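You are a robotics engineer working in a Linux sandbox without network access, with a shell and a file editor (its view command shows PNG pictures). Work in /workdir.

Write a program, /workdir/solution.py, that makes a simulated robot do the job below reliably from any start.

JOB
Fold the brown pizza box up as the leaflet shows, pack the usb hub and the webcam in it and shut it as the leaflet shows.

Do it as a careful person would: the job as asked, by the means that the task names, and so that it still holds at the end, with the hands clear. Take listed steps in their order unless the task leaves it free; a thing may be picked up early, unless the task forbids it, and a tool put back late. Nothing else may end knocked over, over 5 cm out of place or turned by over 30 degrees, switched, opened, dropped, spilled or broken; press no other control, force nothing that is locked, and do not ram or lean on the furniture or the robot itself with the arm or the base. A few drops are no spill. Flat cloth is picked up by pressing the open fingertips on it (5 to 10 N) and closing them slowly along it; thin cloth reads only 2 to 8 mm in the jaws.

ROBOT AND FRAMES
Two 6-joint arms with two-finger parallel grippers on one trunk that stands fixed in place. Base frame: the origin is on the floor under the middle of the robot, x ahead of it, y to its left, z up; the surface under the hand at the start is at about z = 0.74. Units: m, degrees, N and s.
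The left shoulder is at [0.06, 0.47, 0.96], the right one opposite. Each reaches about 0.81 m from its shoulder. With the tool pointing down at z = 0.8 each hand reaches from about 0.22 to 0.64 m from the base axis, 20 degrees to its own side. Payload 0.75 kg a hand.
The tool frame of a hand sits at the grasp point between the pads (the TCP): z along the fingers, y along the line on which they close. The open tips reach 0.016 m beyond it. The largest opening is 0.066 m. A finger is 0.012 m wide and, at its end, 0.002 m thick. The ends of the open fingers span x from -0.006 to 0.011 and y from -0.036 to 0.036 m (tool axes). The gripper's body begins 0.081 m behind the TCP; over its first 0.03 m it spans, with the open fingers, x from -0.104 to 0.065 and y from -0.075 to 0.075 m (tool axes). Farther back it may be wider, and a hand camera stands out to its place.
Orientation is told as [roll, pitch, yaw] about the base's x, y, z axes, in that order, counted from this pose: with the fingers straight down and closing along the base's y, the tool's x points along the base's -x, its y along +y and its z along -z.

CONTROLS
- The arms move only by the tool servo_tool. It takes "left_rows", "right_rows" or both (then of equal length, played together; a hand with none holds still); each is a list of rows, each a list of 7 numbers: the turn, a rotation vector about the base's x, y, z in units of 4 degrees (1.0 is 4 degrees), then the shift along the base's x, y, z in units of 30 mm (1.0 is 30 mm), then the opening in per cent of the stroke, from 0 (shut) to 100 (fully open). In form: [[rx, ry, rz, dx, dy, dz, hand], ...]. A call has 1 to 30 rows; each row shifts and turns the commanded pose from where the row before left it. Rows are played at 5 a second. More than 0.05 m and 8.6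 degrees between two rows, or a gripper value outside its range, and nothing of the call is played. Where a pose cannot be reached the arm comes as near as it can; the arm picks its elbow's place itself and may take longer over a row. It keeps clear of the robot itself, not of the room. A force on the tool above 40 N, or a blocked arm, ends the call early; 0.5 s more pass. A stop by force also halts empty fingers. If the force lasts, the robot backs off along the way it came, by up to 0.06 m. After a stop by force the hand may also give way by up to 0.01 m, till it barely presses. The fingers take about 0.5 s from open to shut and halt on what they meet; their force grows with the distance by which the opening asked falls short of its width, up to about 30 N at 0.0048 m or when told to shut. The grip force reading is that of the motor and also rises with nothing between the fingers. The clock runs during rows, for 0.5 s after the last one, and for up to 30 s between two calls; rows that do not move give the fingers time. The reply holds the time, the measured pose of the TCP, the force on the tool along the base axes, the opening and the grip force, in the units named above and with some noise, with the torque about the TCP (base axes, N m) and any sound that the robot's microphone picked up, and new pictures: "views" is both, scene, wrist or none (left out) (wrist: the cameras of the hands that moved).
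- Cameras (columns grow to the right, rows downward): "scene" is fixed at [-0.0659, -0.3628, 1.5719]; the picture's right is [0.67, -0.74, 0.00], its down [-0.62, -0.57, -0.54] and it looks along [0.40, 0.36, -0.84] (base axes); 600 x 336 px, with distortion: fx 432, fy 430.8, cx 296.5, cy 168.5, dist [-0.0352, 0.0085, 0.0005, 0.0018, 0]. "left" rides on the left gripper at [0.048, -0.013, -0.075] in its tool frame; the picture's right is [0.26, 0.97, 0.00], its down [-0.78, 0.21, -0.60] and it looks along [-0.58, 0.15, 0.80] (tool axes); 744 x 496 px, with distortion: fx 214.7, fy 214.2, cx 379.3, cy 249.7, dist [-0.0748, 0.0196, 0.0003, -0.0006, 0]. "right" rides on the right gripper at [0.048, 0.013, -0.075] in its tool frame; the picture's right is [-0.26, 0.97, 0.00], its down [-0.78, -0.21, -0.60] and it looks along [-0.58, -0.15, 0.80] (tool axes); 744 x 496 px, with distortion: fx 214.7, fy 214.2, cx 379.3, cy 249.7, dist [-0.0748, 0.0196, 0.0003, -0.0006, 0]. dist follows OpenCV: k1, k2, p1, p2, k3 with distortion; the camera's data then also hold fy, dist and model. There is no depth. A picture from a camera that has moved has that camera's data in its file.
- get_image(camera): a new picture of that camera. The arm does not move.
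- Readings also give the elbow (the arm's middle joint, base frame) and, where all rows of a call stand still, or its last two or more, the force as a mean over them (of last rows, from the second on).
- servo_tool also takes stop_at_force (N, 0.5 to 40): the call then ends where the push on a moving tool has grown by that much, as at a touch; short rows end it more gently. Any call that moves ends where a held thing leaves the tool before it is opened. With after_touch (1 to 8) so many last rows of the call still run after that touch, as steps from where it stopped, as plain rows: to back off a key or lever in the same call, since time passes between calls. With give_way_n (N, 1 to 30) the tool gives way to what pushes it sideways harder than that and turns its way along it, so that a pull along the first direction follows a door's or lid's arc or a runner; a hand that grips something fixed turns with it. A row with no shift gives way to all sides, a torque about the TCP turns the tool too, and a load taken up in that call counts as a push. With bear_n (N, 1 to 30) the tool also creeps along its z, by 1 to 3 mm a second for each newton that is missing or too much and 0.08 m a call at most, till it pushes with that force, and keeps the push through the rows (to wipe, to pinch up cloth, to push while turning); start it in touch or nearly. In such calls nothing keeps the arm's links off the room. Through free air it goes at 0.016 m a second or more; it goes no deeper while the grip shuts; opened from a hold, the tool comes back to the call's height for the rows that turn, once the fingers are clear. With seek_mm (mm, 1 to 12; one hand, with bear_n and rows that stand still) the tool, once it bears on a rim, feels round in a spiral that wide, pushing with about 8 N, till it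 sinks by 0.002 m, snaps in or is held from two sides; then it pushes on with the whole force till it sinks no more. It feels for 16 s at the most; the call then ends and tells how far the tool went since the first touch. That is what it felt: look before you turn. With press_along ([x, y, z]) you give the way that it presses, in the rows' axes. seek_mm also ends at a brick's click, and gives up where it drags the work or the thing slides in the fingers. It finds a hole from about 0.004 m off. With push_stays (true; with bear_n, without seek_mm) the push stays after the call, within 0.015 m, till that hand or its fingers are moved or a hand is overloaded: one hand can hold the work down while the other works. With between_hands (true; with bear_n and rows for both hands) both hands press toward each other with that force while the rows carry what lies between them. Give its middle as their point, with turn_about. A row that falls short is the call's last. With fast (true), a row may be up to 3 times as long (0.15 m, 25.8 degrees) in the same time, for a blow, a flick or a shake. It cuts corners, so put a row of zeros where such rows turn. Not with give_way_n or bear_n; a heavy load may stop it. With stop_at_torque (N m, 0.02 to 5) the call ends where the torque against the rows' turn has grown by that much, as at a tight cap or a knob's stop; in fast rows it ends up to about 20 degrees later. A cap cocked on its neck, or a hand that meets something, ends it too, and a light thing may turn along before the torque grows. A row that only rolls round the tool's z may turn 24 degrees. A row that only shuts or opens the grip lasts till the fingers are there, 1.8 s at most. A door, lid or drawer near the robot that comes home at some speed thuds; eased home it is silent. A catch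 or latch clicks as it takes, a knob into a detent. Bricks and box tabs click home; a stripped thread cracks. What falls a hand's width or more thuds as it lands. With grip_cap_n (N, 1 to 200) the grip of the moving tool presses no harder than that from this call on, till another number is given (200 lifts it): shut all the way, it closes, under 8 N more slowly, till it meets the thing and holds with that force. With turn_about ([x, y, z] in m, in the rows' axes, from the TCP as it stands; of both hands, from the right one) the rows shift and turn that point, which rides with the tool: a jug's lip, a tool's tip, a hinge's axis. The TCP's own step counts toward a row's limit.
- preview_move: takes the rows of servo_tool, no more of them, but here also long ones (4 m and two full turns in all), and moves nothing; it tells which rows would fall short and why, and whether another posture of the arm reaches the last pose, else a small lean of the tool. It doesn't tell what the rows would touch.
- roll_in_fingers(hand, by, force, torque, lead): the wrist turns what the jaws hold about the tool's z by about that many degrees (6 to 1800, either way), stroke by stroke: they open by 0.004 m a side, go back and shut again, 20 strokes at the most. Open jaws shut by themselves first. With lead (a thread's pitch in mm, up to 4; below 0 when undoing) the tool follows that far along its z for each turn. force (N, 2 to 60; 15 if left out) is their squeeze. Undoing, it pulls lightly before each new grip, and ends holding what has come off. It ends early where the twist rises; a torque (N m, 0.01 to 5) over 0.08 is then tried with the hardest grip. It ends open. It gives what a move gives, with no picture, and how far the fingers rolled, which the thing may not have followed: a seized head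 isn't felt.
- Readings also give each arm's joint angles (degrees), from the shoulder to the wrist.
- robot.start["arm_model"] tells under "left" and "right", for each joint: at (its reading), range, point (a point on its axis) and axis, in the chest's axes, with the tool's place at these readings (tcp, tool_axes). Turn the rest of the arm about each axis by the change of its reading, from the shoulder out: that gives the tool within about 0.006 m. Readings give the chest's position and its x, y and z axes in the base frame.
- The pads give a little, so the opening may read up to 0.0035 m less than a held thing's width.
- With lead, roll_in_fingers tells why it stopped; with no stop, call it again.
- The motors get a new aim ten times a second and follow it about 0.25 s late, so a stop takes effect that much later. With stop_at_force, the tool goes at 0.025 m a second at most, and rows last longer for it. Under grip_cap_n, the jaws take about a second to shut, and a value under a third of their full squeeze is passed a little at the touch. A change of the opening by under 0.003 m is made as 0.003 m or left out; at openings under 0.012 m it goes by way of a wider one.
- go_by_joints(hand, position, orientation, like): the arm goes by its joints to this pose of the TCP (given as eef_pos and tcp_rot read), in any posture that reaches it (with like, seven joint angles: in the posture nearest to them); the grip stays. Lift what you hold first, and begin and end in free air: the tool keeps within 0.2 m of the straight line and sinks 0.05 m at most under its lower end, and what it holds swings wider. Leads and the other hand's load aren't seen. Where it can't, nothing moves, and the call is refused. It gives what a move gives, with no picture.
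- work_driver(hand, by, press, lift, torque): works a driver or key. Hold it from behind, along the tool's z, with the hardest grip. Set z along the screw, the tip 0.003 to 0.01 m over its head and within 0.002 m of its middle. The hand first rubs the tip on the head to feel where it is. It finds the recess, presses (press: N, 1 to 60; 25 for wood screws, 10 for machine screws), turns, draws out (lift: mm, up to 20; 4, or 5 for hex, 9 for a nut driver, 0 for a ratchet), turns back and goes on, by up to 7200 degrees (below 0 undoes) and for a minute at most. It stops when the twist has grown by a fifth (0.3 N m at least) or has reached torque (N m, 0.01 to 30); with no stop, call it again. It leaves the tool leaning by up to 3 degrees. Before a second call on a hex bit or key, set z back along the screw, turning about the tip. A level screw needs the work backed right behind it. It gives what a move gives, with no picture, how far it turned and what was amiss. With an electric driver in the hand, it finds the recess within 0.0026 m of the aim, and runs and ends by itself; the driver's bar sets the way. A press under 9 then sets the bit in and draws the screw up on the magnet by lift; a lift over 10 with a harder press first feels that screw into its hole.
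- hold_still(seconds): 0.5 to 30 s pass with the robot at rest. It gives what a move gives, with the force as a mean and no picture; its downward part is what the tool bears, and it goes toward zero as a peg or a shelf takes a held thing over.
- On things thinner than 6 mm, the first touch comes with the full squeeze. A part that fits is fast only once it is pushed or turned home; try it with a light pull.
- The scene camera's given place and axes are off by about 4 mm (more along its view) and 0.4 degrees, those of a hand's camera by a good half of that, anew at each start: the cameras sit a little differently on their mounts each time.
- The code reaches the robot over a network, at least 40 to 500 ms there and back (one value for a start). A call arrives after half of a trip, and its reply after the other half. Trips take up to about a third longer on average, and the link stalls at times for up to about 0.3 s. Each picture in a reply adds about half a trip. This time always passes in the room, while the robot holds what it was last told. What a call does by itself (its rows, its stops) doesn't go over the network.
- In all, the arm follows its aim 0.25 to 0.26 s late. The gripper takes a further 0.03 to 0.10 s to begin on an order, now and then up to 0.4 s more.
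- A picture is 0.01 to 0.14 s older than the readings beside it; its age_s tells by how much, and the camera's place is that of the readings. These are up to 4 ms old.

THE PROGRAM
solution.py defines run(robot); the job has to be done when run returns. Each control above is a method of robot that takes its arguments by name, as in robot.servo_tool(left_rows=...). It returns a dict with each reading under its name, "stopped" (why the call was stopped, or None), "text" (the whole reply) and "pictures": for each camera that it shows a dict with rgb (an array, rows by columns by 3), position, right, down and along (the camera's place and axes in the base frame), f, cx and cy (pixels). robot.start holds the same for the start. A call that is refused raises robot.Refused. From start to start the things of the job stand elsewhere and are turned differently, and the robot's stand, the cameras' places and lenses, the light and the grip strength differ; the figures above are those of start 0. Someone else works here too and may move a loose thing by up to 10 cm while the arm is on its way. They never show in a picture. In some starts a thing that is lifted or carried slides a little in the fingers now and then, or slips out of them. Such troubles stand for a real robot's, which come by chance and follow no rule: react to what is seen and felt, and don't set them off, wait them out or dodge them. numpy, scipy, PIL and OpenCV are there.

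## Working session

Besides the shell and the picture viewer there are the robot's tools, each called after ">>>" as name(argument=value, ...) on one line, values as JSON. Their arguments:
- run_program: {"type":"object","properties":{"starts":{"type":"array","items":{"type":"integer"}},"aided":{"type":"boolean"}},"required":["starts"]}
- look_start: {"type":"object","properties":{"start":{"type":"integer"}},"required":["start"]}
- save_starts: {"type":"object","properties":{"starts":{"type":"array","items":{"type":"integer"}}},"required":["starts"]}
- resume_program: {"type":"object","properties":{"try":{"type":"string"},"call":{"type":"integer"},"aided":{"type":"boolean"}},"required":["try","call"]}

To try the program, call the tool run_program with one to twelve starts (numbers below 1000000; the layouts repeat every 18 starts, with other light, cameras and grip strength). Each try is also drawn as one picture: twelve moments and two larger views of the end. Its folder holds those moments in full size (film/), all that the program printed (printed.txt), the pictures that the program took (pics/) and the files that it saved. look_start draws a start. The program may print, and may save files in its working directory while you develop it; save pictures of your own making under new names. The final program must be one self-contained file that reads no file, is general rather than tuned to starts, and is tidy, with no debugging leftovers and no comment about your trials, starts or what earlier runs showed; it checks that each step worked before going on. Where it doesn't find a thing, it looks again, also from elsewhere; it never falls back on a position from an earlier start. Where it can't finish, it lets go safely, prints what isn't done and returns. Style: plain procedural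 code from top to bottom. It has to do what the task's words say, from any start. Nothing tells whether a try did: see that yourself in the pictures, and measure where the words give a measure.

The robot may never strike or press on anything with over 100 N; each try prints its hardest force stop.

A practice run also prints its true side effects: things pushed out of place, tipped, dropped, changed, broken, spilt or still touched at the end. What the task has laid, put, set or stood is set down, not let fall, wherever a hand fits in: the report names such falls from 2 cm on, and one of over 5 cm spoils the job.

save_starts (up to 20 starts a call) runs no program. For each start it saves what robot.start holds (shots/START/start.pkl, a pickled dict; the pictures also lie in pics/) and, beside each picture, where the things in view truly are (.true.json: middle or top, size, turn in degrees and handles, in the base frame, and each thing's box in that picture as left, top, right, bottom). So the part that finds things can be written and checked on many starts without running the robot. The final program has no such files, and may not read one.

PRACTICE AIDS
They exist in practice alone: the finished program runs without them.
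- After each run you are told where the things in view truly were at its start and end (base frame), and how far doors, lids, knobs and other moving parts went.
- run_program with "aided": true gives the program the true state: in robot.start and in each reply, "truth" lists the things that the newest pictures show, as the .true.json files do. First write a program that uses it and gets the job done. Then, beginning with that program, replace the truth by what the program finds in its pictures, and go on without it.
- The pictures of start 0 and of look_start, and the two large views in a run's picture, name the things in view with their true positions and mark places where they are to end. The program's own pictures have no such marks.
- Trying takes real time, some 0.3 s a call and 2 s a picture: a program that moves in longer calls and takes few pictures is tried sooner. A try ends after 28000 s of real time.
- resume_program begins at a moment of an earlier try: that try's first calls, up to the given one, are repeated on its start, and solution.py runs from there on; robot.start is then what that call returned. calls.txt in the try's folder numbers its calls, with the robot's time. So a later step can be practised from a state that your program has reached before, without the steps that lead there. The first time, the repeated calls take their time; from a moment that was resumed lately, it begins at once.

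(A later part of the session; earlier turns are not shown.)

```bash
cd /workdir; ls dev; wc -l dev/*.py; cat dev/model.py dev/arm.py
```

```text
an2.py
an3.py
an4.py
an5.py
an6.py
an7.py
an8.py
arm.py
base0.py
build.sh
dbg.py
fit0.py
lib.py
model.py
move.py
see.py
t1.py
t2.py
t3.py
t4.py
test_flat.py
tile.py
vis.py
   20 dev/an2.py
   22 dev/an3.py
   15 dev/an4.py
   18 dev/an5.py
   17 dev/an6.py
   14 dev/an7.py
   16 dev/an8.py
   60 dev/arm.py
   36 dev/base0.py
   68 dev/dbg.py
   59 dev/fit0.py
   19 dev/lib.py
  128 dev/model.py
  189 dev/move.py
  244 dev/see.py
   14 dev/t1.py
   26 dev/t2.py
   66 dev/t3.py
   27 dev/t4.py
   14 dev/test_flat.py
   13 dev/tile.py
   22 dev/vis.py
 1107 total
import math
import numpy as np
import cv2
from scipy.spatial.transform import Rotation as Rot

TABLE = 0.74
CARD = 0.003


def mirrored(half):
    return half + [(-x, y) for x, y in half[::-1]]


def make_panels():
    """Panel: parent, a point of its crease, the crease's axis and its outline, in mm on the flat blank."""
    panels = {'base': (None, (0, 0), (1, 0), mirrored([(81.5, -81.5), (81.5, 81.5)]))}
    panels['front'] = ('base', (0, -81.5), (-1, 0), mirrored([(82, -133.5), (82, -81.5)]))
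    panels['top'] = ('front', (0, -132.6), (-1, 0), mirrored([(78.5, -139.3), (78.5, -133.5)]))
    panels['inner'] = ('top', (0, -139.3), (-1, 0),
                       mirrored([(27, -188), (28.5, -191), (60, -191), (61.5, -188), (75, -188), (78.5, -139.3)]))
    panels['back'] = ('base', (0, 81.5), (1, 0), mirrored([(82, 81.5), (82, 133.5)]))
    panels['lid'] = ('back', (0, 132.6), (1, 0), mirrored([(77.3, 133.5), (77.3, 286.2)]))
    panels['flap'] = ('lid', (0, 286.2), (1, 0), mirrored([(72, 286.2), (60.5, 328.5)]))
    for tag, s in (('+', 1), ('-', -1)):
        def flip(points):
            return [(s * x, y) for x, y in points][::s]
        panels['side' + tag] = ('base', (81.5 * s, 0), (0, -s), flip([(81.5, -78.3), (132.5, -78.3), (132.5, 78.3), (81.5, 78.3)]))
        panels['fear' + tag] = ('side' + tag, (0, -78.1), (-1, 0),
                                flip([(84.7, -138.3), (120, -138.3), (130.5, -119), (130.5, -78.3), (84.7, -78.3)]))
        panels['bear' + tag] = ('side' + tag, (0, 78.1), (1, 0),
                                flip([(84.7, 78.3), (130.5, 78.3), (130.5, 117.5), (120.5, 136.5), (84.7, 136.5)]))
        panels['wing' + tag] = ('lid', (77 * s, 0), (0, -s),
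                                flip([(77.3, 139.3), (80, 139.5), (94, 146), (107.5, 161), (120, 187), (120, 263.5), (77.3, 280)]))
    return panels


PANELS = make_panels()
NAMES = list(PANELS)
HINGES = NAMES[1:]
SLOTS = [[(x0, -77.6), (x0, -73), (x1, -73), (x1, -77.6)] for x0, x1 in ((26.3, 62.7), (-62.7, -26.3))]


def flat_labels():
    """A map of the flat blank in half millimetres that holds each panel's index, else -1."""
    labels = np.full((1100, 600), -1, np.int32)
    shapes = [(i, PANELS[n][3]) for i, n in enumerate(NAMES)] + [(-1, s) for s in SLOTS]
    for i, outline in shapes:
        cv2.fillPoly(labels, [np.round((np.array(outline) + (150, 200)) * 2).astype(np.int32)], i)
    return labels


LABELS = flat_labels()


def label_at(xy):
    col = np.clip(np.round(xy[..., 0] * 2000 + 300), 0, 599).astype(int)
    row = np.clip(np.round(xy[..., 1] * 2000 + 400), 0, 1099).astype(int)
    return LABELS[row, col]


def edge_samples(step=5.0):
    """Points along all outlines: panel, place, direction, and the panel across the crease (or -1)."""
    rows = []
    shapes = [(i, PANELS[n][3]) for i, n in enumerate(NAMES)] + [(0, s if s[0][0] < s[2][0] else s[::-1]) for s in SLOTS]
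    for i, outline in shapes:
        for a, b in zip(np.array(outline, float), np.roll(np.array(outline, float), -1, 0)):
            length = np.linalg.norm(b - a)
            if length < 8:
                continue
            n = max(1, int((length - 4) / step))
            for t in 2 + (np.arange(n) + 0.5) / n * (length - 4):
                rows.append([i, *(a + (b - a) * t / length) / 1000, *(b - a) / length])
    rows = np.array(rows)
    panel, place, along = rows[:, 0].astype(int), rows[:, 1:3], rows[:, 3:5]
    across = label_at(place + 0.001 * np.c_[along[:, 1], -along[:, 0]])
    joined = [k >= 0 and (PANELS[NAMES[k]][0] == NAMES[i] or PANELS[NAMES[i]][0] == NAMES[k]) for i, k in zip(panel, across)]
    return panel, place, along, np.where(joined, across, -1)


E_PANEL, E_PLACE, E_ALONG, E_ACROSS = edge_samples()


def turn(axis, degrees):
    axis = np.asarray(axis, float)
    return Rot.from_rotvec(axis / np.linalg.norm(axis) * math.radians(degrees)).as_matrix()


def panel_frames(box, angles):
    """For each panel the turn and shift that take its flat mid-plane to its place in the base frame."""
    frames = {'base': (turn((0, 0, 1), box[2]), np.array([box[0], box[1], TABLE + CARD / 2]))}
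    for name in HINGES:
        parent, point, axis, _ = PANELS[name]
        R, p = frames[parent]
        fold = turn((*axis, 0), angles[name])
        point = np.array([*point, 0]) / 1000
        frames[name] = (R @ fold, p + R @ (point - fold @ point))
    return np.array([frames[n][0] for n in NAMES]), np.array([frames[n][1] for n in NAMES])


def cast(frames, origin, rays):
    """The first panel that each ray meets, and after how many ray lengths."""
    Rs, ps = frames
    o = np.einsum('kji,kj->ki', Rs, origin - ps)
    d = np.einsum('kji,nj->kni', Rs, rays)
    t = -o[:, 2:3] / np.where(np.abs(d[..., 2]) < 1e-9, 1e-9, d[..., 2])
    hit = (label_at(o[:, None, :2] + t[..., None] * d[..., :2]) == np.arange(len(Rs))[:, None]) & (t > 0)
    t = np.where(hit, t, np.inf)
    return np.where(hit.any(0), t.argmin(0), -1), t.min(0)


def project(cam, points):
    d = np.asarray(points, float) - cam['position']
    z = d @ cam['along']
    x, y = d @ cam['right'] / np.maximum(z, 1e-4), d @ cam['down'] / np.maximum(z, 1e-4)
    k1, k2, p1, p2, k3 = cam['dist']
    r2 = np.minimum(x * x + y * y, 9)
    s = 1 + r2 * (k1 + r2 * (k2 + r2 * k3))
    u = x * s + 2 * p1 * x * y + p2 * (r2 + 2 * x * x)
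    v = y * s + 2 * p2 * x * y + p1 * (r2 + 2 * y * y)
    uv = np.stack([cam['f'] * u + cam['cx'], cam['fy'] * v + cam['cy']], -1)
    return np.where(((z < 0.005) | (r2 >= 9))[..., None], -1e4, uv)


def rays_of(cam, uv):
    K = np.array([[cam['f'], 0, cam['cx']], [0, cam['fy'], cam['cy']], [0, 0, 1.0]])
    xy = cv2.undistortPointsIter(np.asarray(uv, float).reshape(-1, 1, 2), K, np.asarray(cam['dist'], float), None, None,
                                 (cv2.TERM_CRITERIA_COUNT, 12, 0)).reshape(-1, 2)
    return xy[:, :1] * cam['right'] + xy[:, 1:] * cam['down'] + cam['along']

DOWN = np.diag([-1.0, 1.0, -1.0])
JOINTS = [0, 1, 3, 4, 5, 6]


def from_angles(roll, pitch, yaw):
    return Rot.from_euler('xyz', [roll, pitch, yaw], degrees=True).as_matrix() @ DOWN


def rotvec(R):
    return Rot.from_matrix(R).as_rotvec()


def from_rotvec(v):
    return Rot.from_rotvec(v).as_matrix()


def spin(axis, radians):
    x, y, z = axis
    K = np.array([[0, -z, y], [z, 0, -x], [-y, x, 0]])
    return np.eye(3) + math.sin(radians) * K + (1 - math.cos(radians)) * K @ K


class Arm:
    """The chain of one arm in the base frame; joint angles are in radians."""

    def __init__(self, start, hand):
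        model, chest = start['arm_model'][hand], np.array(start['chest position'])
        axes = np.array(start['chest axes'], float)
        self.zero = np.radians(model['at'])[JOINTS]
        self.limits = np.radians(model['range'])[JOINTS]
        self.points = np.array(model['point'])[JOINTS] @ axes + chest
        self.axes = np.array(model['axis'])[JOINTS] @ axes
        self.axes /= np.linalg.norm(self.axes, axis=1)[:, None]
        self.tcp = np.array(model['tcp']) @ axes + chest
        self.tool = Rot.from_matrix((np.array(model['tool_axes']) @ axes).T).as_matrix()

    def forward(self, q):
        """The TCP, the tool's axes, the Jacobian and the joints' places."""
        R, p, axes, points = np.eye(3), np.zeros(3), [], []
        for axis, point, angle in zip(self.axes, self.points, q - self.zero):
            axes.append(R @ axis)
            points.append(p + R @ point)
            R = R @ spin(axis, angle)
            p = points[-1] - R @ point
        tcp = p + R @ self.tcp
        axes, points = np.array(axes), np.array(points)
        return tcp, R @ self.tool, np.r_[np.cross(axes, tcp - points).T, axes.T], points

    def solve(self, p, R, q):
        """Joint angles near q for this pose, and how far (m) they miss it."""
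        for _ in range(40):
            at, axes, J, _ = self.forward(q)
            miss = np.r_[p - at, 0.2 * rotvec(R @ axes.T)]
            if np.linalg.norm(miss) < 5e-5:
                break
            J = J * np.array([1, 1, 1, 0.2, 0.2, 0.2])[:, None]
            step = np.linalg.solve(J.T @ J + 1e-5 * np.eye(6), J.T @ miss)
            q = np.clip(q + step * min(1, 0.4 / np.abs(step).max()), self.limits[:, 0], self.limits[:, 1])
        return q, np.linalg.norm(miss)
```

```bash
cd /workdir; cat dev/see.py
```

```text
HANDS = ('left', 'right')
BOX, FOLDS = slice(0, 3), slice(3, 17)
ERRORS = {'left': slice(17, 41), 'right': slice(41, 65), 'scene': slice(65, 71)}
# A hand's errors: joint zeros, turn and shift of the shoulder, of the camera on its mount, and a local rest.
HAND_SPREAD = np.array([0.02, 0.03, 0.03, 0.04, 0.04, 0.04] + [0.012] * 3 + [0.006] * 3
                       + [0.004] * 3 + [0.002] * 3 + [0.003] * 3 + [0.0007] * 3)
SPREAD = np.r_[np.zeros(17), HAND_SPREAD, HAND_SPREAD, [0.007] * 3, [0.004] * 3]


class World:
    """One estimate with its covariance: the box's x, y and yaw, its folds, and the errors of arms and cameras."""
    x = np.zeros(len(SPREAD))
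    cov = np.diag(SPREAD ** 2)
    white = {}


def doubt(index, spread, value=None):
    """Forgets what is known of some entries, but for a value and its spread."""
    index = np.arange(len(World.x))[index]
    World.cov[index, :] = 0
    World.cov[:, index] = 0
    World.cov[index, index] = np.square(spread)
    if value is not None:
        World.x[index] = value


def loosen(index, spread):
    index = np.arange(len(World.x))[index]
    World.cov[index, index] += np.square(spread)


def slot(hinge):
    return FOLDS.start + HINGES.index(hinge)


def fold(hinge):
    return World.x[slot(hinge)]


def frames_now(**folds):
    return panel_frames(World.x[BOX], dict(zip(HINGES, World.x[FOLDS]), **folds))


def true_tool(hand, q):
    """Where the TCP truly is at these joint readings, the tool's axes and the Jacobian."""
    arm, e = Robot.arms[hand], World.x[ERRORS[hand]]
    p, R, J, _ = arm.forward(q + e[:6])
    stand = from_rotvec(e[6:9])
    return arm.points[1] + stand @ (p - arm.points[1]) + e[9:12] + e[21:24], from_rotvec(e[18:21]) @ stand @ R, J


def descends(name, hinge):
    return name == hinge or (name != 'base' and descends(PANELS[name][0], hinge))


CARRIES = np.array([[descends(n, h) for h in HINGES] for n in NAMES])


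def learn_white(name, cam):
    """The colour of the table in this camera, from the commonest bright tint on the table's plane."""
    h, w = cam['rgb'].shape[:2]
    v, u = np.mgrid[2:h:5, 2:w:5].reshape(2, -1)
    rays = rays_of(cam, np.c_[u, v])
    spot = cam['position'] + rays * ((TABLE - cam['position'][2]) / np.minimum(rays[:, 2:], -1e-3))
    colour = cv2.blur(cam['rgb'], (5, 5))[v, u].astype(float) + 1
    keep = (spot[:, 0] > 0.15) & (spot[:, 0] < 0.65) & (np.abs(spot[:, 1] - 0.1) < 0.5)
    colour = colour[keep]
    colour = colour[colour[:, 2] >= np.percentile(colour[:, 2], 85)]
    World.white[name] = np.median(colour / colour[:, 1:2], 0)


def prepare(name, reply):
    """A camera's picture in a reply, with maps of how brown and how light each pixel is."""
    cam = reply['pictures'][name]
    rgb = cv2.GaussianBlur(cam['rgb'].astype(np.float32), (0, 0), 0.8) / World.white[name].astype(np.float32)
    view = dict(cam, name=name, balanced=rgb, tint=rgb[..., 0] - rgb[..., 2], light=rgb.mean(2))
    if name in HANDS:
        p, R = read_pose(name, reply)
        view['q'] = read_joints(name, reply)
        view['mount'] = R.T @ np.array([cam['position'] - p, cam['right'], cam['down'], cam['along']]).T
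    return view


def cardness(tint, light):
    """+1 on card, -1 on bright grey, 0 where it is too dark to tell."""
    return np.clip((tint / (light + 2) - 0.2) / 0.12, -1, 1) * np.clip((light - 38) / 14, 0, 1)


def sample(image, uv):
    flat = uv.reshape(-1, uv.shape[-2], 2).astype(np.float32)
    out = cv2.remap(image, flat[..., 0], flat[..., 1], cv2.INTER_LINEAR, borderMode=cv2.BORDER_CONSTANT, borderValue=0)
    return out.reshape(uv.shape[:-1] + image.shape[2:])


def true_camera(view):
    """The camera as estimated; 'levers' tells how each of its errors turns and shifts it."""
    e = World.x[ERRORS[view['name']]]
    if view['name'] == 'scene':
        place, axes = view['position'] + e[3:], from_rotvec(e[:3]) @ np.array([view['right'], view['down'], view['along']]).T
        levers = np.eye(6)
    else:
        p, R, J = true_tool(view['name'], view['q'])
        place, axes = p + R @ (view['mount'][:, 0] + e[15:18]), R @ from_rotvec(e[12:15]) @ view['mount'][:, 1:]
        eye, none = np.eye(3), np.zeros((3, 3))
        shoulder = Robot.arms[view['name']].points[1]
        levers = np.block([[J[3:], eye, none, R, none, eye, none],
                           [J[:3] + np.cross(J[3:].T, place - p).T, np.cross(eye, place - shoulder).T, eye, none, R,
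                            np.cross(eye, place - p).T, eye]])
    return dict(view, position=place, right=axes[:, 0], down=axes[:, 1], along=axes[:, 2], levers=levers)


def table_map(view, image, height=TABLE, step=0.004):
    """An image laid onto a level plane; rows run along x from 0, columns along y from -0.5."""
    x, y = np.mgrid[0:0.8:step, -0.5:0.75:step]
    return sample(image, project(true_camera(view), np.stack([x, y, np.full_like(x, height)], -1)))


def find_blank(views):
    """Slides and turns the blank's outline over the brown on the table; gives the share that fits."""
    step, half = 0.004, 90
    seen = np.clip(sum(table_map(v, cardness(v['tint'], v['light']), TABLE + CARD) for v in views), -1, 1)
    seen = cv2.copyMakeBorder(seen, half, half, half, half, cv2.BORDER_CONSTANT, value=0)
    grid = np.moveaxis(np.mgrid[-half:half + 1, -half:half + 1], 0, -1) * step
    best = (-1, None)
    for yaw in range(-180, 180, 3):
        inside = (label_at(grid @ turn((0, 0, 1), yaw)[:2, :2]) >= 0).astype(np.float32)
        shape = 2 * inside - cv2.dilate(inside, np.ones((9, 9)))
        score = cv2.matchTemplate(seen, shape, cv2.TM_CCORR) / np.abs(shape).sum()
        i, j = np.unravel_index(score.argmax(), score.shape)
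        if score[i, j] > best[0]:
            best = (score[i, j], np.array([i * step, j * step - 0.5, yaw]))
    doubt(BOX, (0.012, 0.012, 3), best[1])
    return best[0]


def visible_edges(cam, frames):
    """The model's edge points that this camera sees: panel, place, pixel, outward normal and kind.

    Kind 0 stands against something else than card, 1 against card, and 2 is a crease that is nearly flat."""
    Rs, ps = frames
    R, eye = Rs[E_PANEL], cam['position']
    mid = ps[E_PANEL] + np.einsum('nij,nj->ni', R[:, :, :2], E_PLACE)
    along = np.einsum('nij,nj->ni', R[:, :, :2], E_ALONG)
    face = R[:, :, 2] * np.sign(np.einsum('ni,ni->n', R[:, :, 2], eye - mid))[:, None]
    out = np.cross(along, R[:, :, 2])
    sight = (eye - mid) / np.linalg.norm(eye - mid, axis=1)[:, None]
    crease = E_ACROSS >= 0
    shows_cut = (np.einsum('ni,ni->n', out, sight) > 0) & ~crease
    point = mid + face * np.where(shows_cut, -CARD / 2, CARD / 2)[:, None]
    uv = project(cam, point)
    tangent = project(cam, point + 0.001 * along) - uv
    size = np.linalg.norm(tangent, axis=1)
    normal = np.c_[tangent[:, 1], -tangent[:, 0]] / np.maximum(size, 1e-6)[:, None]
    normal *= np.sign(np.einsum('ni,ni->n', normal, project(cam, point + 0.001 * out) - uv) + 1e-12)[:, None]
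    h, w = cam['rgb'].shape[:2]
    ok = (uv[:, 0] > 4) & (uv[:, 0] < w - 5) & (uv[:, 1] > 4) & (uv[:, 1] < h - 5) & (size > 0.15)
    index = np.flatnonzero(ok)
    if len(index) == 0:
        return index, point[index], uv[index], normal[index], index
    first, reach = cast(frames, eye, mid[index] - 0.0015 * out[index] - eye)
    shown = (first == E_PANEL[index]) | ((1 - reach) * np.linalg.norm(mid[index] - eye, axis=1) < 0.0025)
    beyond, _ = cast(frames, eye, rays_of(cam, uv[index] + 3 * normal[index]))
    bend = np.einsum('ni,ni->n', R[index, :, 2], Rs[E_ACROSS[index], :, 2])
    kind = np.where(beyond < 0, 0, np.where(crease[index] & (bend > 0.95), 2, 1))
    twice = crease[index] & (beyond == E_ACROSS[index]) & (E_ACROSS[index] > E_PANEL[index])
    keep = shown & ~twice
    index = index[keep]
    return E_PANEL[index], point[index], uv[index], normal[index], kind[keep]


def edge_strength(view, uv, normal, kind, reach):
    """How much the picture looks like each edge, at each whole pixel along its normal."""
    offsets = np.arange(-reach - 4, reach + 5)
    tangent = np.c_[-normal[:, 1], normal[:, 0]]
    spots = uv[:, None, None] + normal[:, None, None] * offsets[:, None] + tangent[:, None, None] * np.array([-2, 0, 2])[:, None, None]
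    tint, light = sample(view['tint'], spots).mean(1), sample(view['light'], spots).mean(1)
    n = 2 * reach + 1

    def at(a, shift):
        return a[:, 4 + shift:4 + shift + n]
    card = cardness(tint, light)
    inner, outer = (at(card, -3) + at(card, -4)) / 2, np.minimum(at(card, 2), np.minimum(at(card, 3), at(card, 4)))
    against_table = (at(tint, -1) - at(tint, 1)) / (0.2 * at(light, -3) + 4) * np.clip(inner * 2, 0, 1) * np.clip(-outer * 2, 0, 1)
    both = np.clip(2 * np.minimum(at(card, -3), at(card, 3)), 0, 1)
    against_card = np.abs(at(light, -1) - at(light, 1)) / (0.1 * at(light, 0) + 3) * both
    line = (np.minimum(at(light, -4), at(light, 4)) - at(light, 0)) / (0.08 * at(light, 0) + 2) * both
    return np.choose(kind[:, None], [against_table, against_card, line])


def match_edges(cam, frames, reach):
    """For each visible edge point, how far along its normal the picture has that edge, and how surely."""
    panel, point, uv, normal, kind = visible_edges(cam, frames)
    if len(panel) == 0:
        return panel, point, uv, normal, np.zeros(0), np.zeros(0)
    strength = edge_strength(cam, uv, normal, kind, reach + 1)
    offsets = np.arange(-reach, reach + 1)
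    peaks = (strength[:, 1:-1] >= strength[:, :-2]) & (strength[:, 1:-1] >= strength[:, 2:])
    best = (np.minimum(strength[:, 1:-1], 1) * peaks * (1 - 0.5 * np.abs(offsets) / reach)).argmax(1)
    rows = np.arange(len(best))
    a, b, c = strength[rows, best], strength[rows, best + 1], strength[rows, best + 2]
    offset = offsets[best] + np.clip(0.5 * (a - c) / np.minimum(a - 2 * b + c, -1e-6), -0.5, 0.5)
    sure = np.clip((b - 0.25) / 0.4, 0, 1) * peaks[rows, best] * np.choose(kind, [1.0, 0.5 * (reach <= 8), 0.3 * (reach <= 4)])
    return panel, point, uv, normal, offset, sure


def hinge_lines(frames):
    Rs, ps = frames
    axes = np.array([Rs[NAMES.index(h)] @ (*PANELS[h][2], 0) for h in HINGES])
    points = np.array([ps[NAMES.index(h)] + Rs[NAMES.index(h)] @ (*PANELS[h][1], 0) / 1000 for h in HINGES])
    return axes, points


def fit(views, reaches=(16, 10, 6, 4, 3, 3)):
    """Updates the estimate till the model's edges lie on those of the pictures.

    Gives how many edge points agree at the end, and how many were in sight."""
    prior, size = World.x.copy(), len(World.x)
    for reach in reaches:
        frames = frames_now()
        axes, pivots = hinge_lines(frames)
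        blocks = []
        for view in views:
            cam = true_camera(view)
            panel, point, uv, normal, offset, sure = match_edges(cam, frames, reach)
            pull = np.stack([np.einsum('ni,ni->n', project(cam, point + 1e-4 * e) - uv, normal) / 1e-4 for e in np.eye(3)], 1)
            J = np.zeros((len(panel), size))
            J[:, :2] = pull[:, :2]
            J[:, 2] = np.radians(np.cross(point - (*World.x[:2], 0), pull)[:, 2])
            J[:, FOLDS] = np.radians(np.einsum('nhi,hi->nh', np.cross(point[:, None] - pivots, pull[:, None]), axes)) * CARRIES[panel]
            J[:, ERRORS[view['name']]] = -np.c_[np.cross(point - cam['position'], pull), pull] @ cam['levers']
            blocks.append((J, offset, sure))
        J, offset, sure = (np.concatenate(b) for b in zip(*blocks))
        miss = offset
        offset = offset + J @ (World.x - prior)
        for scale in (reach, reach / 2, reach / 4, max(reach / 6, 0.8)):
            weight = sure / (1 + (miss / scale) ** 2) ** 2 / (1 + reach / 3) ** 2
            cov = np.linalg.solve(np.eye(size) + World.cov @ (J.T @ (J * weight[:, None])), World.cov)
            change = cov @ (J.T @ (weight * offset))
            miss = offset - J @ change
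        World.x = prior + change
    World.cov = (cov + cov.T) / 2
    return float(np.sum(sure * (np.abs(miss) < 1.5))), len(sure)
```

```bash
cd /workdir; cat dev/move.py dev/dbg.py dev/t3.py dev/lib.py dev/build.sh
```

```text
FRICTION = np.radians([0.3, 1.2, 0.9, 0.8, 0.7, 0.5])
STIFFNESS = np.array([80.0, 80.0, 60.0, 15.0, 15.0, 10.0])
TIP = np.array([0.002, 0.0, 0.016])
STROKE = 0.066


class Trouble(Exception):
    """A step could not be done."""


class Robot:
    """The link to the robot, its last reply, and for each hand what it was last told."""
    link, reply = None, None
    arms, command, aim, way, bias, grip = {}, {}, {}, {}, {}, {}


def read_pose(hand, reply):
    return np.array(reply[hand + '_eef_pos'], float), from_angles(*reply[hand + '_tcp_rot'])


def read_joints(hand, reply):
    return Robot.arms[hand].solve(*read_pose(hand, reply), np.radians(reply[hand + '_joint angles'])[JOINTS])[0]


def connect(robot):
    Robot.link, Robot.reply = robot, robot.start
    for hand in HANDS:
        Robot.arms[hand] = Arm(robot.start, hand)
        Robot.grip[hand] = min(100.0, 100 * robot.start[hand + '_gripper_width'] / STROKE)
        Robot.bias[hand] = np.zeros(6)
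        resync(hand)


def resync(hand):
    Robot.command[hand] = read_pose(hand, Robot.reply)
    Robot.aim[hand] = read_joints(hand, Robot.reply)
    Robot.way[hand] = np.zeros(6)


def tip_now(hand):
    """The point between the fingertips' ends and the tool's axes, as they truly are."""
    p, R, _ = true_tool(hand, read_joints(hand, Robot.reply))
    return p + R @ TIP, R


def joints_for(hand, tip, R, q):
    """Joint readings near q that truly put the fingertips at this pose, and how far (m) they miss it."""
    arm, e = Robot.arms[hand], World.x[ERRORS[hand]]
    stand = from_rotvec(e[6:9])
    p = arm.points[1] + stand.T @ (tip - R @ TIP - arm.points[1] - e[9:12] - e[21:24])
    q, miss = arm.solve(p, stand.T @ from_rotvec(-e[18:21]) @ R, q + e[:6])
    return q - e[:6], miss


def aimed_tip(hand):
    p, R, _ = true_tool(hand, Robot.aim[hand])
    return p + R @ TIP, R


def rows_along(hand, path):
    """Rows for a list of (joints, force on the work, opening); each joint is led by its friction and its load."""
    arm, rows = Robot.arms[hand], []
    for q, force, grip in path:
        step = q - Robot.aim[hand]
        Robot.way[hand] = np.clip(Robot.way[hand] + step / np.radians(0.15), -1, 1)
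        load = arm.forward(q)[2][:3].T @ force / STIFFNESS
        p, R, _, _ = arm.forward(q + Robot.way[hand] * FRICTION - Robot.bias[hand] + load)
        shift, swing = p - Robot.command[hand][0], np.degrees(rotvec(R @ Robot.command[hand][1].T))
        parts = int(max(np.linalg.norm(shift) / 0.048, np.linalg.norm(swing) / 8.4)) + 1
        rows += [[*(swing / 4 / parts), *(shift / 0.03 / parts), grip]] * parts
        Robot.command[hand], Robot.aim[hand], Robot.grip[hand] = (p, R), q, grip
    return rows


def play(paths, views=None, **options):
    """Plays paths of one hand or both together."""
    rows = {hand: rows_along(hand, path) for hand, path in paths.items()}
    count = max(len(r) for r in rows.values())
    for hand in rows:
        rows[hand] += [[0.0] * 6 + [Robot.grip[hand]]] * (count - len(rows[hand]))
    for first in range(0, count, 30):
        call = {hand + '_rows': [[float(v) for v in row] for row in r[first:first + 30]] for hand, r in rows.items()}
        if views and first + 30 >= count:
            call['views'] = views
        Robot.reply = Robot.link.servo_tool(**call, **options)
        trace(paths, call)
        if Robot.reply['stopped'] or 'out of reach' in Robot.reply['text']:
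            for hand in rows:
                resync(hand)
            raise Trouble('a move was cut short: %s' % (Robot.reply['stopped'] or 'out of reach'))


def line(hand, stations, speed=0.06, start=None):
    """A path of straight stretches through stations: dicts with any of tip, axes, force, grip and rows."""
    q, force, grip = start or (Robot.aim[hand], np.zeros(3), Robot.grip[hand])
    p, R, _ = true_tool(hand, q)
    tip, path = p + R @ TIP, []
    for station in stations:
        to_tip, to_R = np.array(station.get('tip', tip), float), station.get('axes', R)
        to_force, grip = np.array(station.get('force', force), float), station.get('grip', grip)
        swing = rotvec(to_R @ R.T)
        length = max(np.linalg.norm(to_tip - tip), 0.2 * np.linalg.norm(swing))
        count = max(station.get('rows', 1), math.ceil(length / station.get('speed', speed) * 5))
        for t in np.arange(1, count + 1) / count:
            q, miss = joints_for(hand, tip + t * (to_tip - tip), from_rotvec(t * swing) @ R, q)
            if miss > 0.002 or q[4] < math.radians(8):
                raise Trouble('the %s hand cannot reach %s' % (hand, np.round(to_tip, 3)))
            path.append((q, force + t * (to_force - force), grip))
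        tip, R, force = to_tip, to_R, to_force
    return path


def posture_for(hand, tip, R):
    """Joint readings for a pose with the elbow up and the wrist bent the usual way, or None."""
    arm = Robot.arms[hand]
    wrist = tip - 0.216 * R[:, 2] - arm.points[1]
    q = np.array([math.atan2(wrist[1], wrist[0]) * arm.axes[0, 2], 0.4, 1.7, 0.0, 0.0, 0.0])
    for _ in range(8):
        _, _, J, points = arm.forward(q)
        levers = np.cross(J[3:, :3].T, points[4] - points[:3]).T
        q[:3] += np.clip(np.linalg.lstsq(levers, wrist + arm.points[1] - points[4], rcond=None)[0], -0.4, 0.4)
    _, straight, J, _ = arm.forward(q)
    local = straight.T @ R
    sense = np.sign(J[3:, 3:].T @ straight).T
    roll, bend, twist = Rot.from_matrix(local).as_euler('ZYZ')
    q[3:] = roll * sense[2, 0], bend * sense[1, 1], twist * sense[2, 2]
    q, miss = joints_for(hand, tip, R, np.clip(q, arm.limits[:, 0], arm.limits[:, 1]))
    return q if miss < 0.001 and q[4] > math.radians(12) else None


def sweep(hand, goals, grip=None, start=None):
    """A path that is straight in the joints from goal to goal."""
    arm, q, path = Robot.arms[hand], Robot.aim[hand] if start is None else start, []
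    for goal in goals:
        (p, R, _, _), (to_p, to_R, _, _) = arm.forward(q), arm.forward(goal)
        count = math.ceil(max(np.linalg.norm(to_p - p) / 0.03, np.linalg.norm(rotvec(to_R @ R.T)) / 0.11,
                              np.abs(goal - q).max() / 0.13, 1))
        path += [(q + (goal - q) * k / count, np.zeros(3), Robot.grip[hand] if grip is None else grip) for k in range(1, count + 1)]
        q = goal
    return path


def learn_bias(hand):
    """After a free move, takes what the joints lack of their aim into the next commands."""
    Robot.bias[hand] = Robot.bias[hand] + (read_joints(hand, Robot.reply) - Robot.aim[hand])
    Robot.aim[hand] = read_joints(hand, Robot.reply)


def settle(hand, tip, R, within=0.002, tries=3):
    """Corrects a hand in free air till its fingertips are at this pose."""
    for _ in range(tries):
        learn_bias(hand)
        if np.linalg.norm(tip_now(hand)[0] - tip) < within:
            return
        play({hand: line(hand, [dict(tip=tip, axes=R)])})
    learn_bias(hand)


def look(*cameras, reaches=(16, 10, 6, 4, 3, 3)):
    """Takes new pictures, where the last reply has none, and fits the estimate to them."""
    views = []
    for name in cameras:
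        reply = Robot.reply if name in Robot.reply.get('pictures', {}) else Robot.link.get_image(camera=name)
        if name in HANDS:
            rest = slice(ERRORS[name].start + 18, ERRORS[name].stop)
            doubt(rest, HAND_SPREAD[18:], 0)
        views.append(prepare(name, reply))
    result = fit(views, reaches)
    shown(views, result)
    return views


def axes_of(pointing, camera_side):
    """Tool axes with the fingers along pointing and the hand's camera toward camera_side."""
    z = np.asarray(pointing, float) / np.linalg.norm(pointing)
    y = np.cross(z, camera_side)
    y /= np.linalg.norm(y)
    return np.array([np.cross(y, z), y, z]).T


def box_axes():
    return turn((0, 0, 1), World.x[2])


def at(x, y, z):
    """A point given in mm from the middle of the box's floor on the table, in the base frame."""
    return np.array([World.x[0], World.x[1], TABLE]) + box_axes() @ (x, y, z) / 1000

import pickle
LOG = []


def overlay(view, scale=1.5, gain=1.4):
    im = cv2.resize(np.clip(view['rgb'][:, :, ::-1] * gain, 0, 255).astype(np.uint8), None, fx=scale, fy=scale, interpolation=cv2.INTER_CUBIC)
    panel, point, uv, normal, offset, sure = match_edges(true_camera(view), frames_now(), 3)
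    for p, o, s in zip(uv, offset, sure):
        col = (0, 255, 0) if s > 0.1 and abs(o) < 1.5 else (0, 0, 255)
        cv2.circle(im, tuple(np.round(((p + 0.5) * scale - 0.5) * 4).astype(int)), 4, col, -1, shift=2)
    return im


def in_box(p):
    return box_axes().T @ (p - at(0, 0, 0)) * 1000


class Dbg:
    calls = 0
    looks = 0
    quiet = False


def fmt(a, d=1):
    return '(' + ' '.join('%.*f' % (d, v) for v in a) + ')'


def true_folds(reply):
    out = {}
    names = {'front wall': 'front', 'wall top': 'top', 'inner wall': 'inner', 'back wall': 'back', 'lid': 'lid', 'lid flap': 'flap',
             'right side': 'side+', 'left side': 'side-', 'right front ear': 'fear+', 'left front ear': 'fear-',
             'right back ear': 'bear+', 'left back ear': 'bear-', 'right lid wing': 'wing+', 'left lid wing': 'wing-'}
    t = reply.get('truth') or []
    for thing in (t['things'] if isinstance(t, dict) else t):
        n = thing['name'][16:]
        if thing['name'].startswith('brown pizza box') and n in names:
            out[names[n]] = thing['now']
        if thing['name'] == 'brown pizza box':
            out['box'] = (*thing['centre'], thing['yaw'], thing['tilt'])
    return out


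def trace(paths, call):
    r = Robot.reply
    Dbg.calls += 1
    entry = dict(kind='move', reply={k: v for k, v in r.items() if k != 'pictures'}, x=World.x.copy(), hands={})
    for h in paths:
        entry['hands'][h] = dict(aim=Robot.aim[h], command=Robot.command[h], way=Robot.way[h], bias=Robot.bias[h], force=paths[h][-1][1], q=read_joints(h, r))
        if not Dbg.quiet:
            extra = [l for l in r['text'].split('\n') if not l.startswith(('left', 'right', 'chest', 'clock', 'truth', 'pictures'))]
            print('%5.1fs %s tip %s miss %s F %s w %.1f q %s %s' % (r['clock'], h[0], fmt(in_box(tip_now(h)[0])), fmt(in_box(tip_now(h)[0]) - in_box(aimed_tip(h)[0])),
                  fmt(r[h + '_contact_force'], 0), r[h + '_gripper_width'] * 1000, fmt(np.degrees(read_joints(h, r)), 0), ' '.join(extra)[:200]))
    LOG.append(entry)


def shown(views, result):
    Dbg.looks += 1
    for v in views:
        cv2.imwrite('v%03d_%s.jpg' % (Dbg.looks, v['name']), overlay(v))
    LOG.append(dict(kind='look', n=Dbg.looks, x=World.x.copy(), cov=World.cov.copy(), truth=true_folds(Robot.reply),
                    views=[{k: w for k, w in v.items() if k not in ('balanced', 'tint', 'light')} for v in views]))
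    print('  look %d %s agree %d/%d box %s' % (Dbg.looks, [v['name'] for v in views], *result, fmt(World.x[:3] * (1000, 1000, 1))),
          {h: round(float(fold(h))) for h in HINGES if abs(fold(h)) > 0.5}, 'TRUE', {k: v for k, v in true_folds(Robot.reply).items() if k == 'box' or abs(v) > 0.5})


def dump(**more):
    pickle.dump(dict(start=Robot.link.start, log=LOG, white=World.white, **more), open('log.pkl', 'wb'))

def begin(robot):
    connect(robot)
    for c in ('scene', 'left', 'right'):
        learn_white(c, robot.start['pictures'][c])
    find_blank([prepare('scene', robot.start)])
    look('scene', reaches=(8, 5, 3, 3))
    for h in HANDS:
        look(h, reaches=(36, 30, 24, 16, 10, 6, 4, 3, 3))

def baxes(pointing, side):
    B = box_axes()
    return axes_of(B @ pointing, B @ side)

def fly(hand, tip, R, grip=None, views='wrist'):
    q = posture_for(hand, tip, R)
    if q is None:
        raise Trouble('no posture')
    play({hand: sweep(hand, [q], grip)}, views=views)
    learn_bias(hand)

def peek(*hands):
    for h in hands:
        doubt(slot('side+'), 30)
        loosen(BOX, (0.002, 0.002, 1))
        Robot.reply = Robot.link.get_image(camera=h) if h not in Robot.reply.get('pictures', {}) else Robot.reply
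        t = true_folds(Robot.reply)
        for k in HINGES:
            if k in t: doubt(slot(k), 3, t[k])
        look(h)

def run(robot):
    try:
        main(robot)
    except Trouble as e:
        print('TROUBLE', e)
    dump()

def main(robot):
    begin(robot)
    B = box_axes()
    Rr = baxes((0, 0.6, -0.8), (0, -1, 0))
    Rl = baxes((-0.14, -0.5, -0.86), (0, 1, 0))
    fly('left', at(105, 60, 110), Rl); look('left')
    fly('right', at(-10, -25, 80), Rr); look('right')
    play({'right': line('right', [dict(tip=at(-10, -20, 20), axes=Rr)])}, views='wrist'); look('right')
    settle('right', at(-10, -20, 15), Rr)
    for f in (0, 4, 8, 12, 8):
        play({'right': line('right', [dict(tip=at(-10, -20, 3), force=(0, 0, -f), rows=3), dict(rows=3)], speed=0.02, start=(Robot.aim['right'], np.array([0, 0, -max(f - 4, 0)]), 100))})
        print(Robot.reply.get('right_mean force'))
    out = Rl[:, 1] * np.sign(Rl[:, 1] @ B[:, 0])
    def pad(x, z): return at(x, 45, z) - out * 0.033
    play({'left': line('left', [dict(tip=pad(141, 20), axes=Rl)])}, views='wrist'); look('left')
    settle('left', pad(141, 12), Rl)
    play({'left': line('left', [dict(tip=pad(141, 2), force=(0, 0, -1.5))], speed=0.02)}, views='wrist'); look('left')
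    push = -B[:, 0] * 3
    play({'left': line('left', [dict(tip=pad(132.5, 2), force=push + (0, 0, -1), rows=5)], speed=0.02, start=(Robot.aim['left'], np.array([0, 0, -1.5]), 100))}, views='wrist'); peek('left')
    def arc(a, below): return pad(81.5 + 51 * math.cos(math.radians(a)) + 1.5 * math.sin(math.radians(a)), 3 + 51 * math.sin(math.radians(a)) - below)
    play({'left': line('left', [dict(tip=arc(15, 3), force=push)], speed=0.015, start=(Robot.aim['left'], push + (0, 0, -1), 100))}, views='wrist'); peek('left')
    play({'left': line('left', [dict(tip=arc(30, 5)), dict(tip=arc(45, 8), force=push / 2)], speed=0.02, start=(Robot.aim['left'], push, 100))}, views='wrist'); peek('left', 'right')
    play({'left': line('left', [dict(tip=pad(135, 12))], speed=0.03)}, views='wrist'); peek('left')
    play({'left': line('left', [dict(tip=arc(45, 12)), dict(tip=arc(60, 14)), dict(tip=pad(83, 32), force=push / 2)], speed=0.03)}, views='wrist'); peek('left')
    play({'left': line('left', [dict(tip=pad(125, 25))], speed=0.03)}, views='wrist'); peek('left')
    play({'left': line('left', [dict(tip=pad(83, 30)), dict(tip=pad(66, 30), force=push / 2)], speed=0.03)}, views='wrist'); peek('left', 'right')
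    play({'left': line('left', [dict(tip=pad(112, 30))], speed=0.03)}, views='wrist'); peek('left')
    Robot.reply = robot.hold_still(seconds=20); peek('left')
import os
_d = os.path.dirname(os.path.abspath(__file__))
for _f in ('model.py', 'arm.py', 'see.py', 'move.py', 'dbg.py'):
    exec(compile(open(os.path.join(_d, _f)).read(), _f, 'exec'))
import json, glob, pickle, time
from vis import load
np.set_printoptions(suppress=True, linewidth=200)
def truth(s):
    seen = {}
    for f in glob.glob(f'/workdir/shots/{s}/pics/*.true.json'):
        for t in json.load(open(f))['things']: seen[t['name']] = t
    return seen
class Fake:
    def __init__(self, start): self.start = start
def offline(s):
    d = pickle.load(open(f'/workdir/shots/{s}/start.pkl', 'rb')); connect(Fake(d))
    World.x = np.zeros(len(SPREAD)); World.cov = np.diag(SPREAD ** 2)
    for c in ('scene', 'left', 'right'): learn_white(c, d['pictures'][c])
    return d
#!/bin/bash
cd /workdir/dev; cat model.py arm.py see.py move.py "$@" > ../solution.py; python3 -c "import ast;ast.parse(open('/workdir/solution.py').read())"
```

```bash
cd /workdir; ls; ls runs runs/*| head -80; ls start0/pics; cat shots/0/pics/000_scene.true.json | head -c 6000
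```

```text
dev
my
pics
runs
shots
solution.py
start0
runs:
002_start1
003_start16
004_start12
005_start12
006_start9

runs/002_start1:
pics

runs/003_start16:
calls.txt
film
film.png
pics
printed.txt
solution.py

runs/004_start12:
calls.txt
film
film.png
log.pkl
pics
printed.txt
solution.py

runs/005_start12:
calls.txt
film
film.png
pics
printed.txt
solution.py
v001_scene.jpg
v002_left.jpg
v003_right.jpg
v004_left.jpg
v005_right.jpg
v006_right.jpg
v007_left.jpg
v008_left.jpg
v009_left.jpg
v010_left.jpg
v011_left.jpg

runs/006_start9:
calls.txt
film
film.png
log.pkl
pics
printed.txt
solution.py
000_left.json
000_left.png
000_right.json
000_right.png
000_scene.json
000_scene.png
{"time_s": 0.0, "things": [{"name": "brown pizza box", "centre": [0.353, 0.105, 0.741], "size": [0.163, 0.163, 0.003], "yaw": -13.0, "tilt": 0, "foot_top_z": [0.74, 0.743], "box": [223, 101, 317, 178]}, {"name": "usb hub", "centre": [0.315, -0.263, 0.748], "size": [0.09, 0.034, 0.017], "yaw": 147.0, "tilt": 0, "foot_top_z": [0.74, 0.757], "box": [362, 229, 409, 256]}, {"name": "brown pizza box inside", "top": [0.353, 0.106, 0.743], "size": [0.136, 0.126], "yaw": -13.0}, {"name": "webcam", "centre": [0.358, -0.188, 0.749], "size": [0.074, 0.03, 0.019], "yaw": -3.0, "tilt": 0, "foot_top_z": [0.74, 0.759], "box": [354, 192, 385, 222]}, {"name": "hard disk", "centre": [0.405, -0.348, 0.789], "size": [0.01, 0.1, 0.07], "yaw": -90.0, "tilt": 0, "foot_top_z": [0.754, 0.824], "box": [433, 204, 469, 253]}, {"name": "hard disk", "centre": [0.405, -0.392, 0.789], "size": [0.01, 0.1, 0.07], "yaw": -90.0, "tilt": 0, "foot_top_z": [0.754, 0.824], "box": [451, 254, 462, 267]}, {"name": "memory module", "centre": [0.288, -0.348, 0.769], "size": [0.004, 0.07, 0.03], "yaw": -90.0, "tilt": 0, "foot_top_z": [0.754,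 0.784], "box": [403, 260, 428, 291]}, {"name": "slotted holder", "centre": [0.337, -0.37, 0.754], "size": [0.09, 0.265, 0.028], "yaw": -90.0, "tilt": 0, "foot_top_z": [0.74, 0.768], "box": [379, 210, 467, 335]}, {"name": "memory module", "centre": [0.288, -0.392, 0.769], "size": [0.004, 0.07, 0.03], "yaw": -90.0, "tilt": 0, "foot_top_z": [0.754, 0.784], "box": [423, 275, 447, 306]}, {"name": "brown pizza box front wall", "centre": [0.329, 0.0, 0.741], "moves": "turns", "axis": [-0.97, 0.22, 0.0], "pivot": [0.335, 0.025, 0.741], "now": -0.0, "shut_open": [90.0, 0.0], "box": [260, 144, 331, 194]}, {"name": "brown pizza box wall top", "centre": [0.323, -0.028, 0.741], "moves": "turns", "axis": [-0.97, 0.22, 0.0], "pivot": [0.323, -0.025, 0.741], "now": -0.0, "shut_open": [90.0, 0.0], "box": [273, 159, 331, 195]}, {"name": "brown pizza box right side", "centre": [0.457, 0.081, 0.741], "moves": "turns", "axis": [-0.22, -0.97, 0.0], "pivot": [0.432, 0.086, 0.741], "now": -0.0, "shut_open": [90.0, 0.0], "box": [281, 94, 334, 143]}, {"name": "wireless card", "centre": [0.225, -0.37, 0.77], "size": [0.03, 0.004, 0.032], "yaw": -90.0, "tilt": 0, "foot_top_z": [0.754, 0.786], "box": [398, 300, 416, 315]}, {"name": "brown pizza box right front ear", "centre": [0.433, -0.024, 0.741], "handles": [[0.424, -0.045, 0.741]], "moves": "turns", "axis": [-0.97, 0.22, 0.0], "pivot": [0.441, 0.004, 0.741], "now": -0.0, "shut_open": [90.0, 0.0], "box": [318, 134, 346, 159]}, {"name": "brown pizza box inner wall", "centre": [0.316, -0.056, 0.741], "handles": [[0.312, -0.073, 0.741]], "moves": "turns", "axis": [-0.97, 0.22, 0.0], "pivot": [0.322, -0.031, 0.741], "now": -0.0, "shut_open": [90.0, 0.0], "box": [275, 161, 344, 211]}, {"name": "brown pizza box left side", "centre": [0.248, 0.128, 0.741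], "moves": "turns", "axis": [0.22, 0.97, 0.0], "pivot": [0.273, 0.123, 0.741], "now": -0.0, "shut_open": [90.0, 0.0], "box": [206, 131, 259, 187]}]}
```

>>> look_start(start=12)

```text
clock: 0.0
left_eef_pos: [0.347, 0.0559, 0.972]
left_tcp_rot: [0.7, 0.7, -0.2]
left_contact_force: [-0.1, 0.0, -0.2]
left_moment: [0.02, 0.0, 0.0]
left_gripper_width: 0.0661
left_gripper_force: 0.1
left_joint angles: [55.2, 31.5, 0.0, 60.9, 0.2, 88.6, 54.9]
left_elbow: [0.1789, 0.2991, 1.185]
right_eef_pos: [0.3359, -0.2482, 1.0428]
right_tcp_rot: [-0.6, 0.6, 0.1]
right_contact_force: [-0.6, 0.4, -0.5]
right_moment: [0.05, 0.0, -0.01]
right_gripper_width: 0.0661
right_gripper_force: 0.1
right_joint angles: [38.8, -0.3, 0.0, 93.8, 0.0, 87.5, 38.6]
right_elbow: [0.1049, -0.4339, 1.2599]
chest position: [0.0001, 0.0, 0.9598]
chest axes: [[1.0, -0.0002, 0.0], [0.0002, 1.0, 0.0], [0.0, 0.0, 1.0]]
pictures: runs/007_start12/pics/000_scene.png, runs/007_start12/pics/000_right.png, runs/007_start12/pics/000_left.png
```

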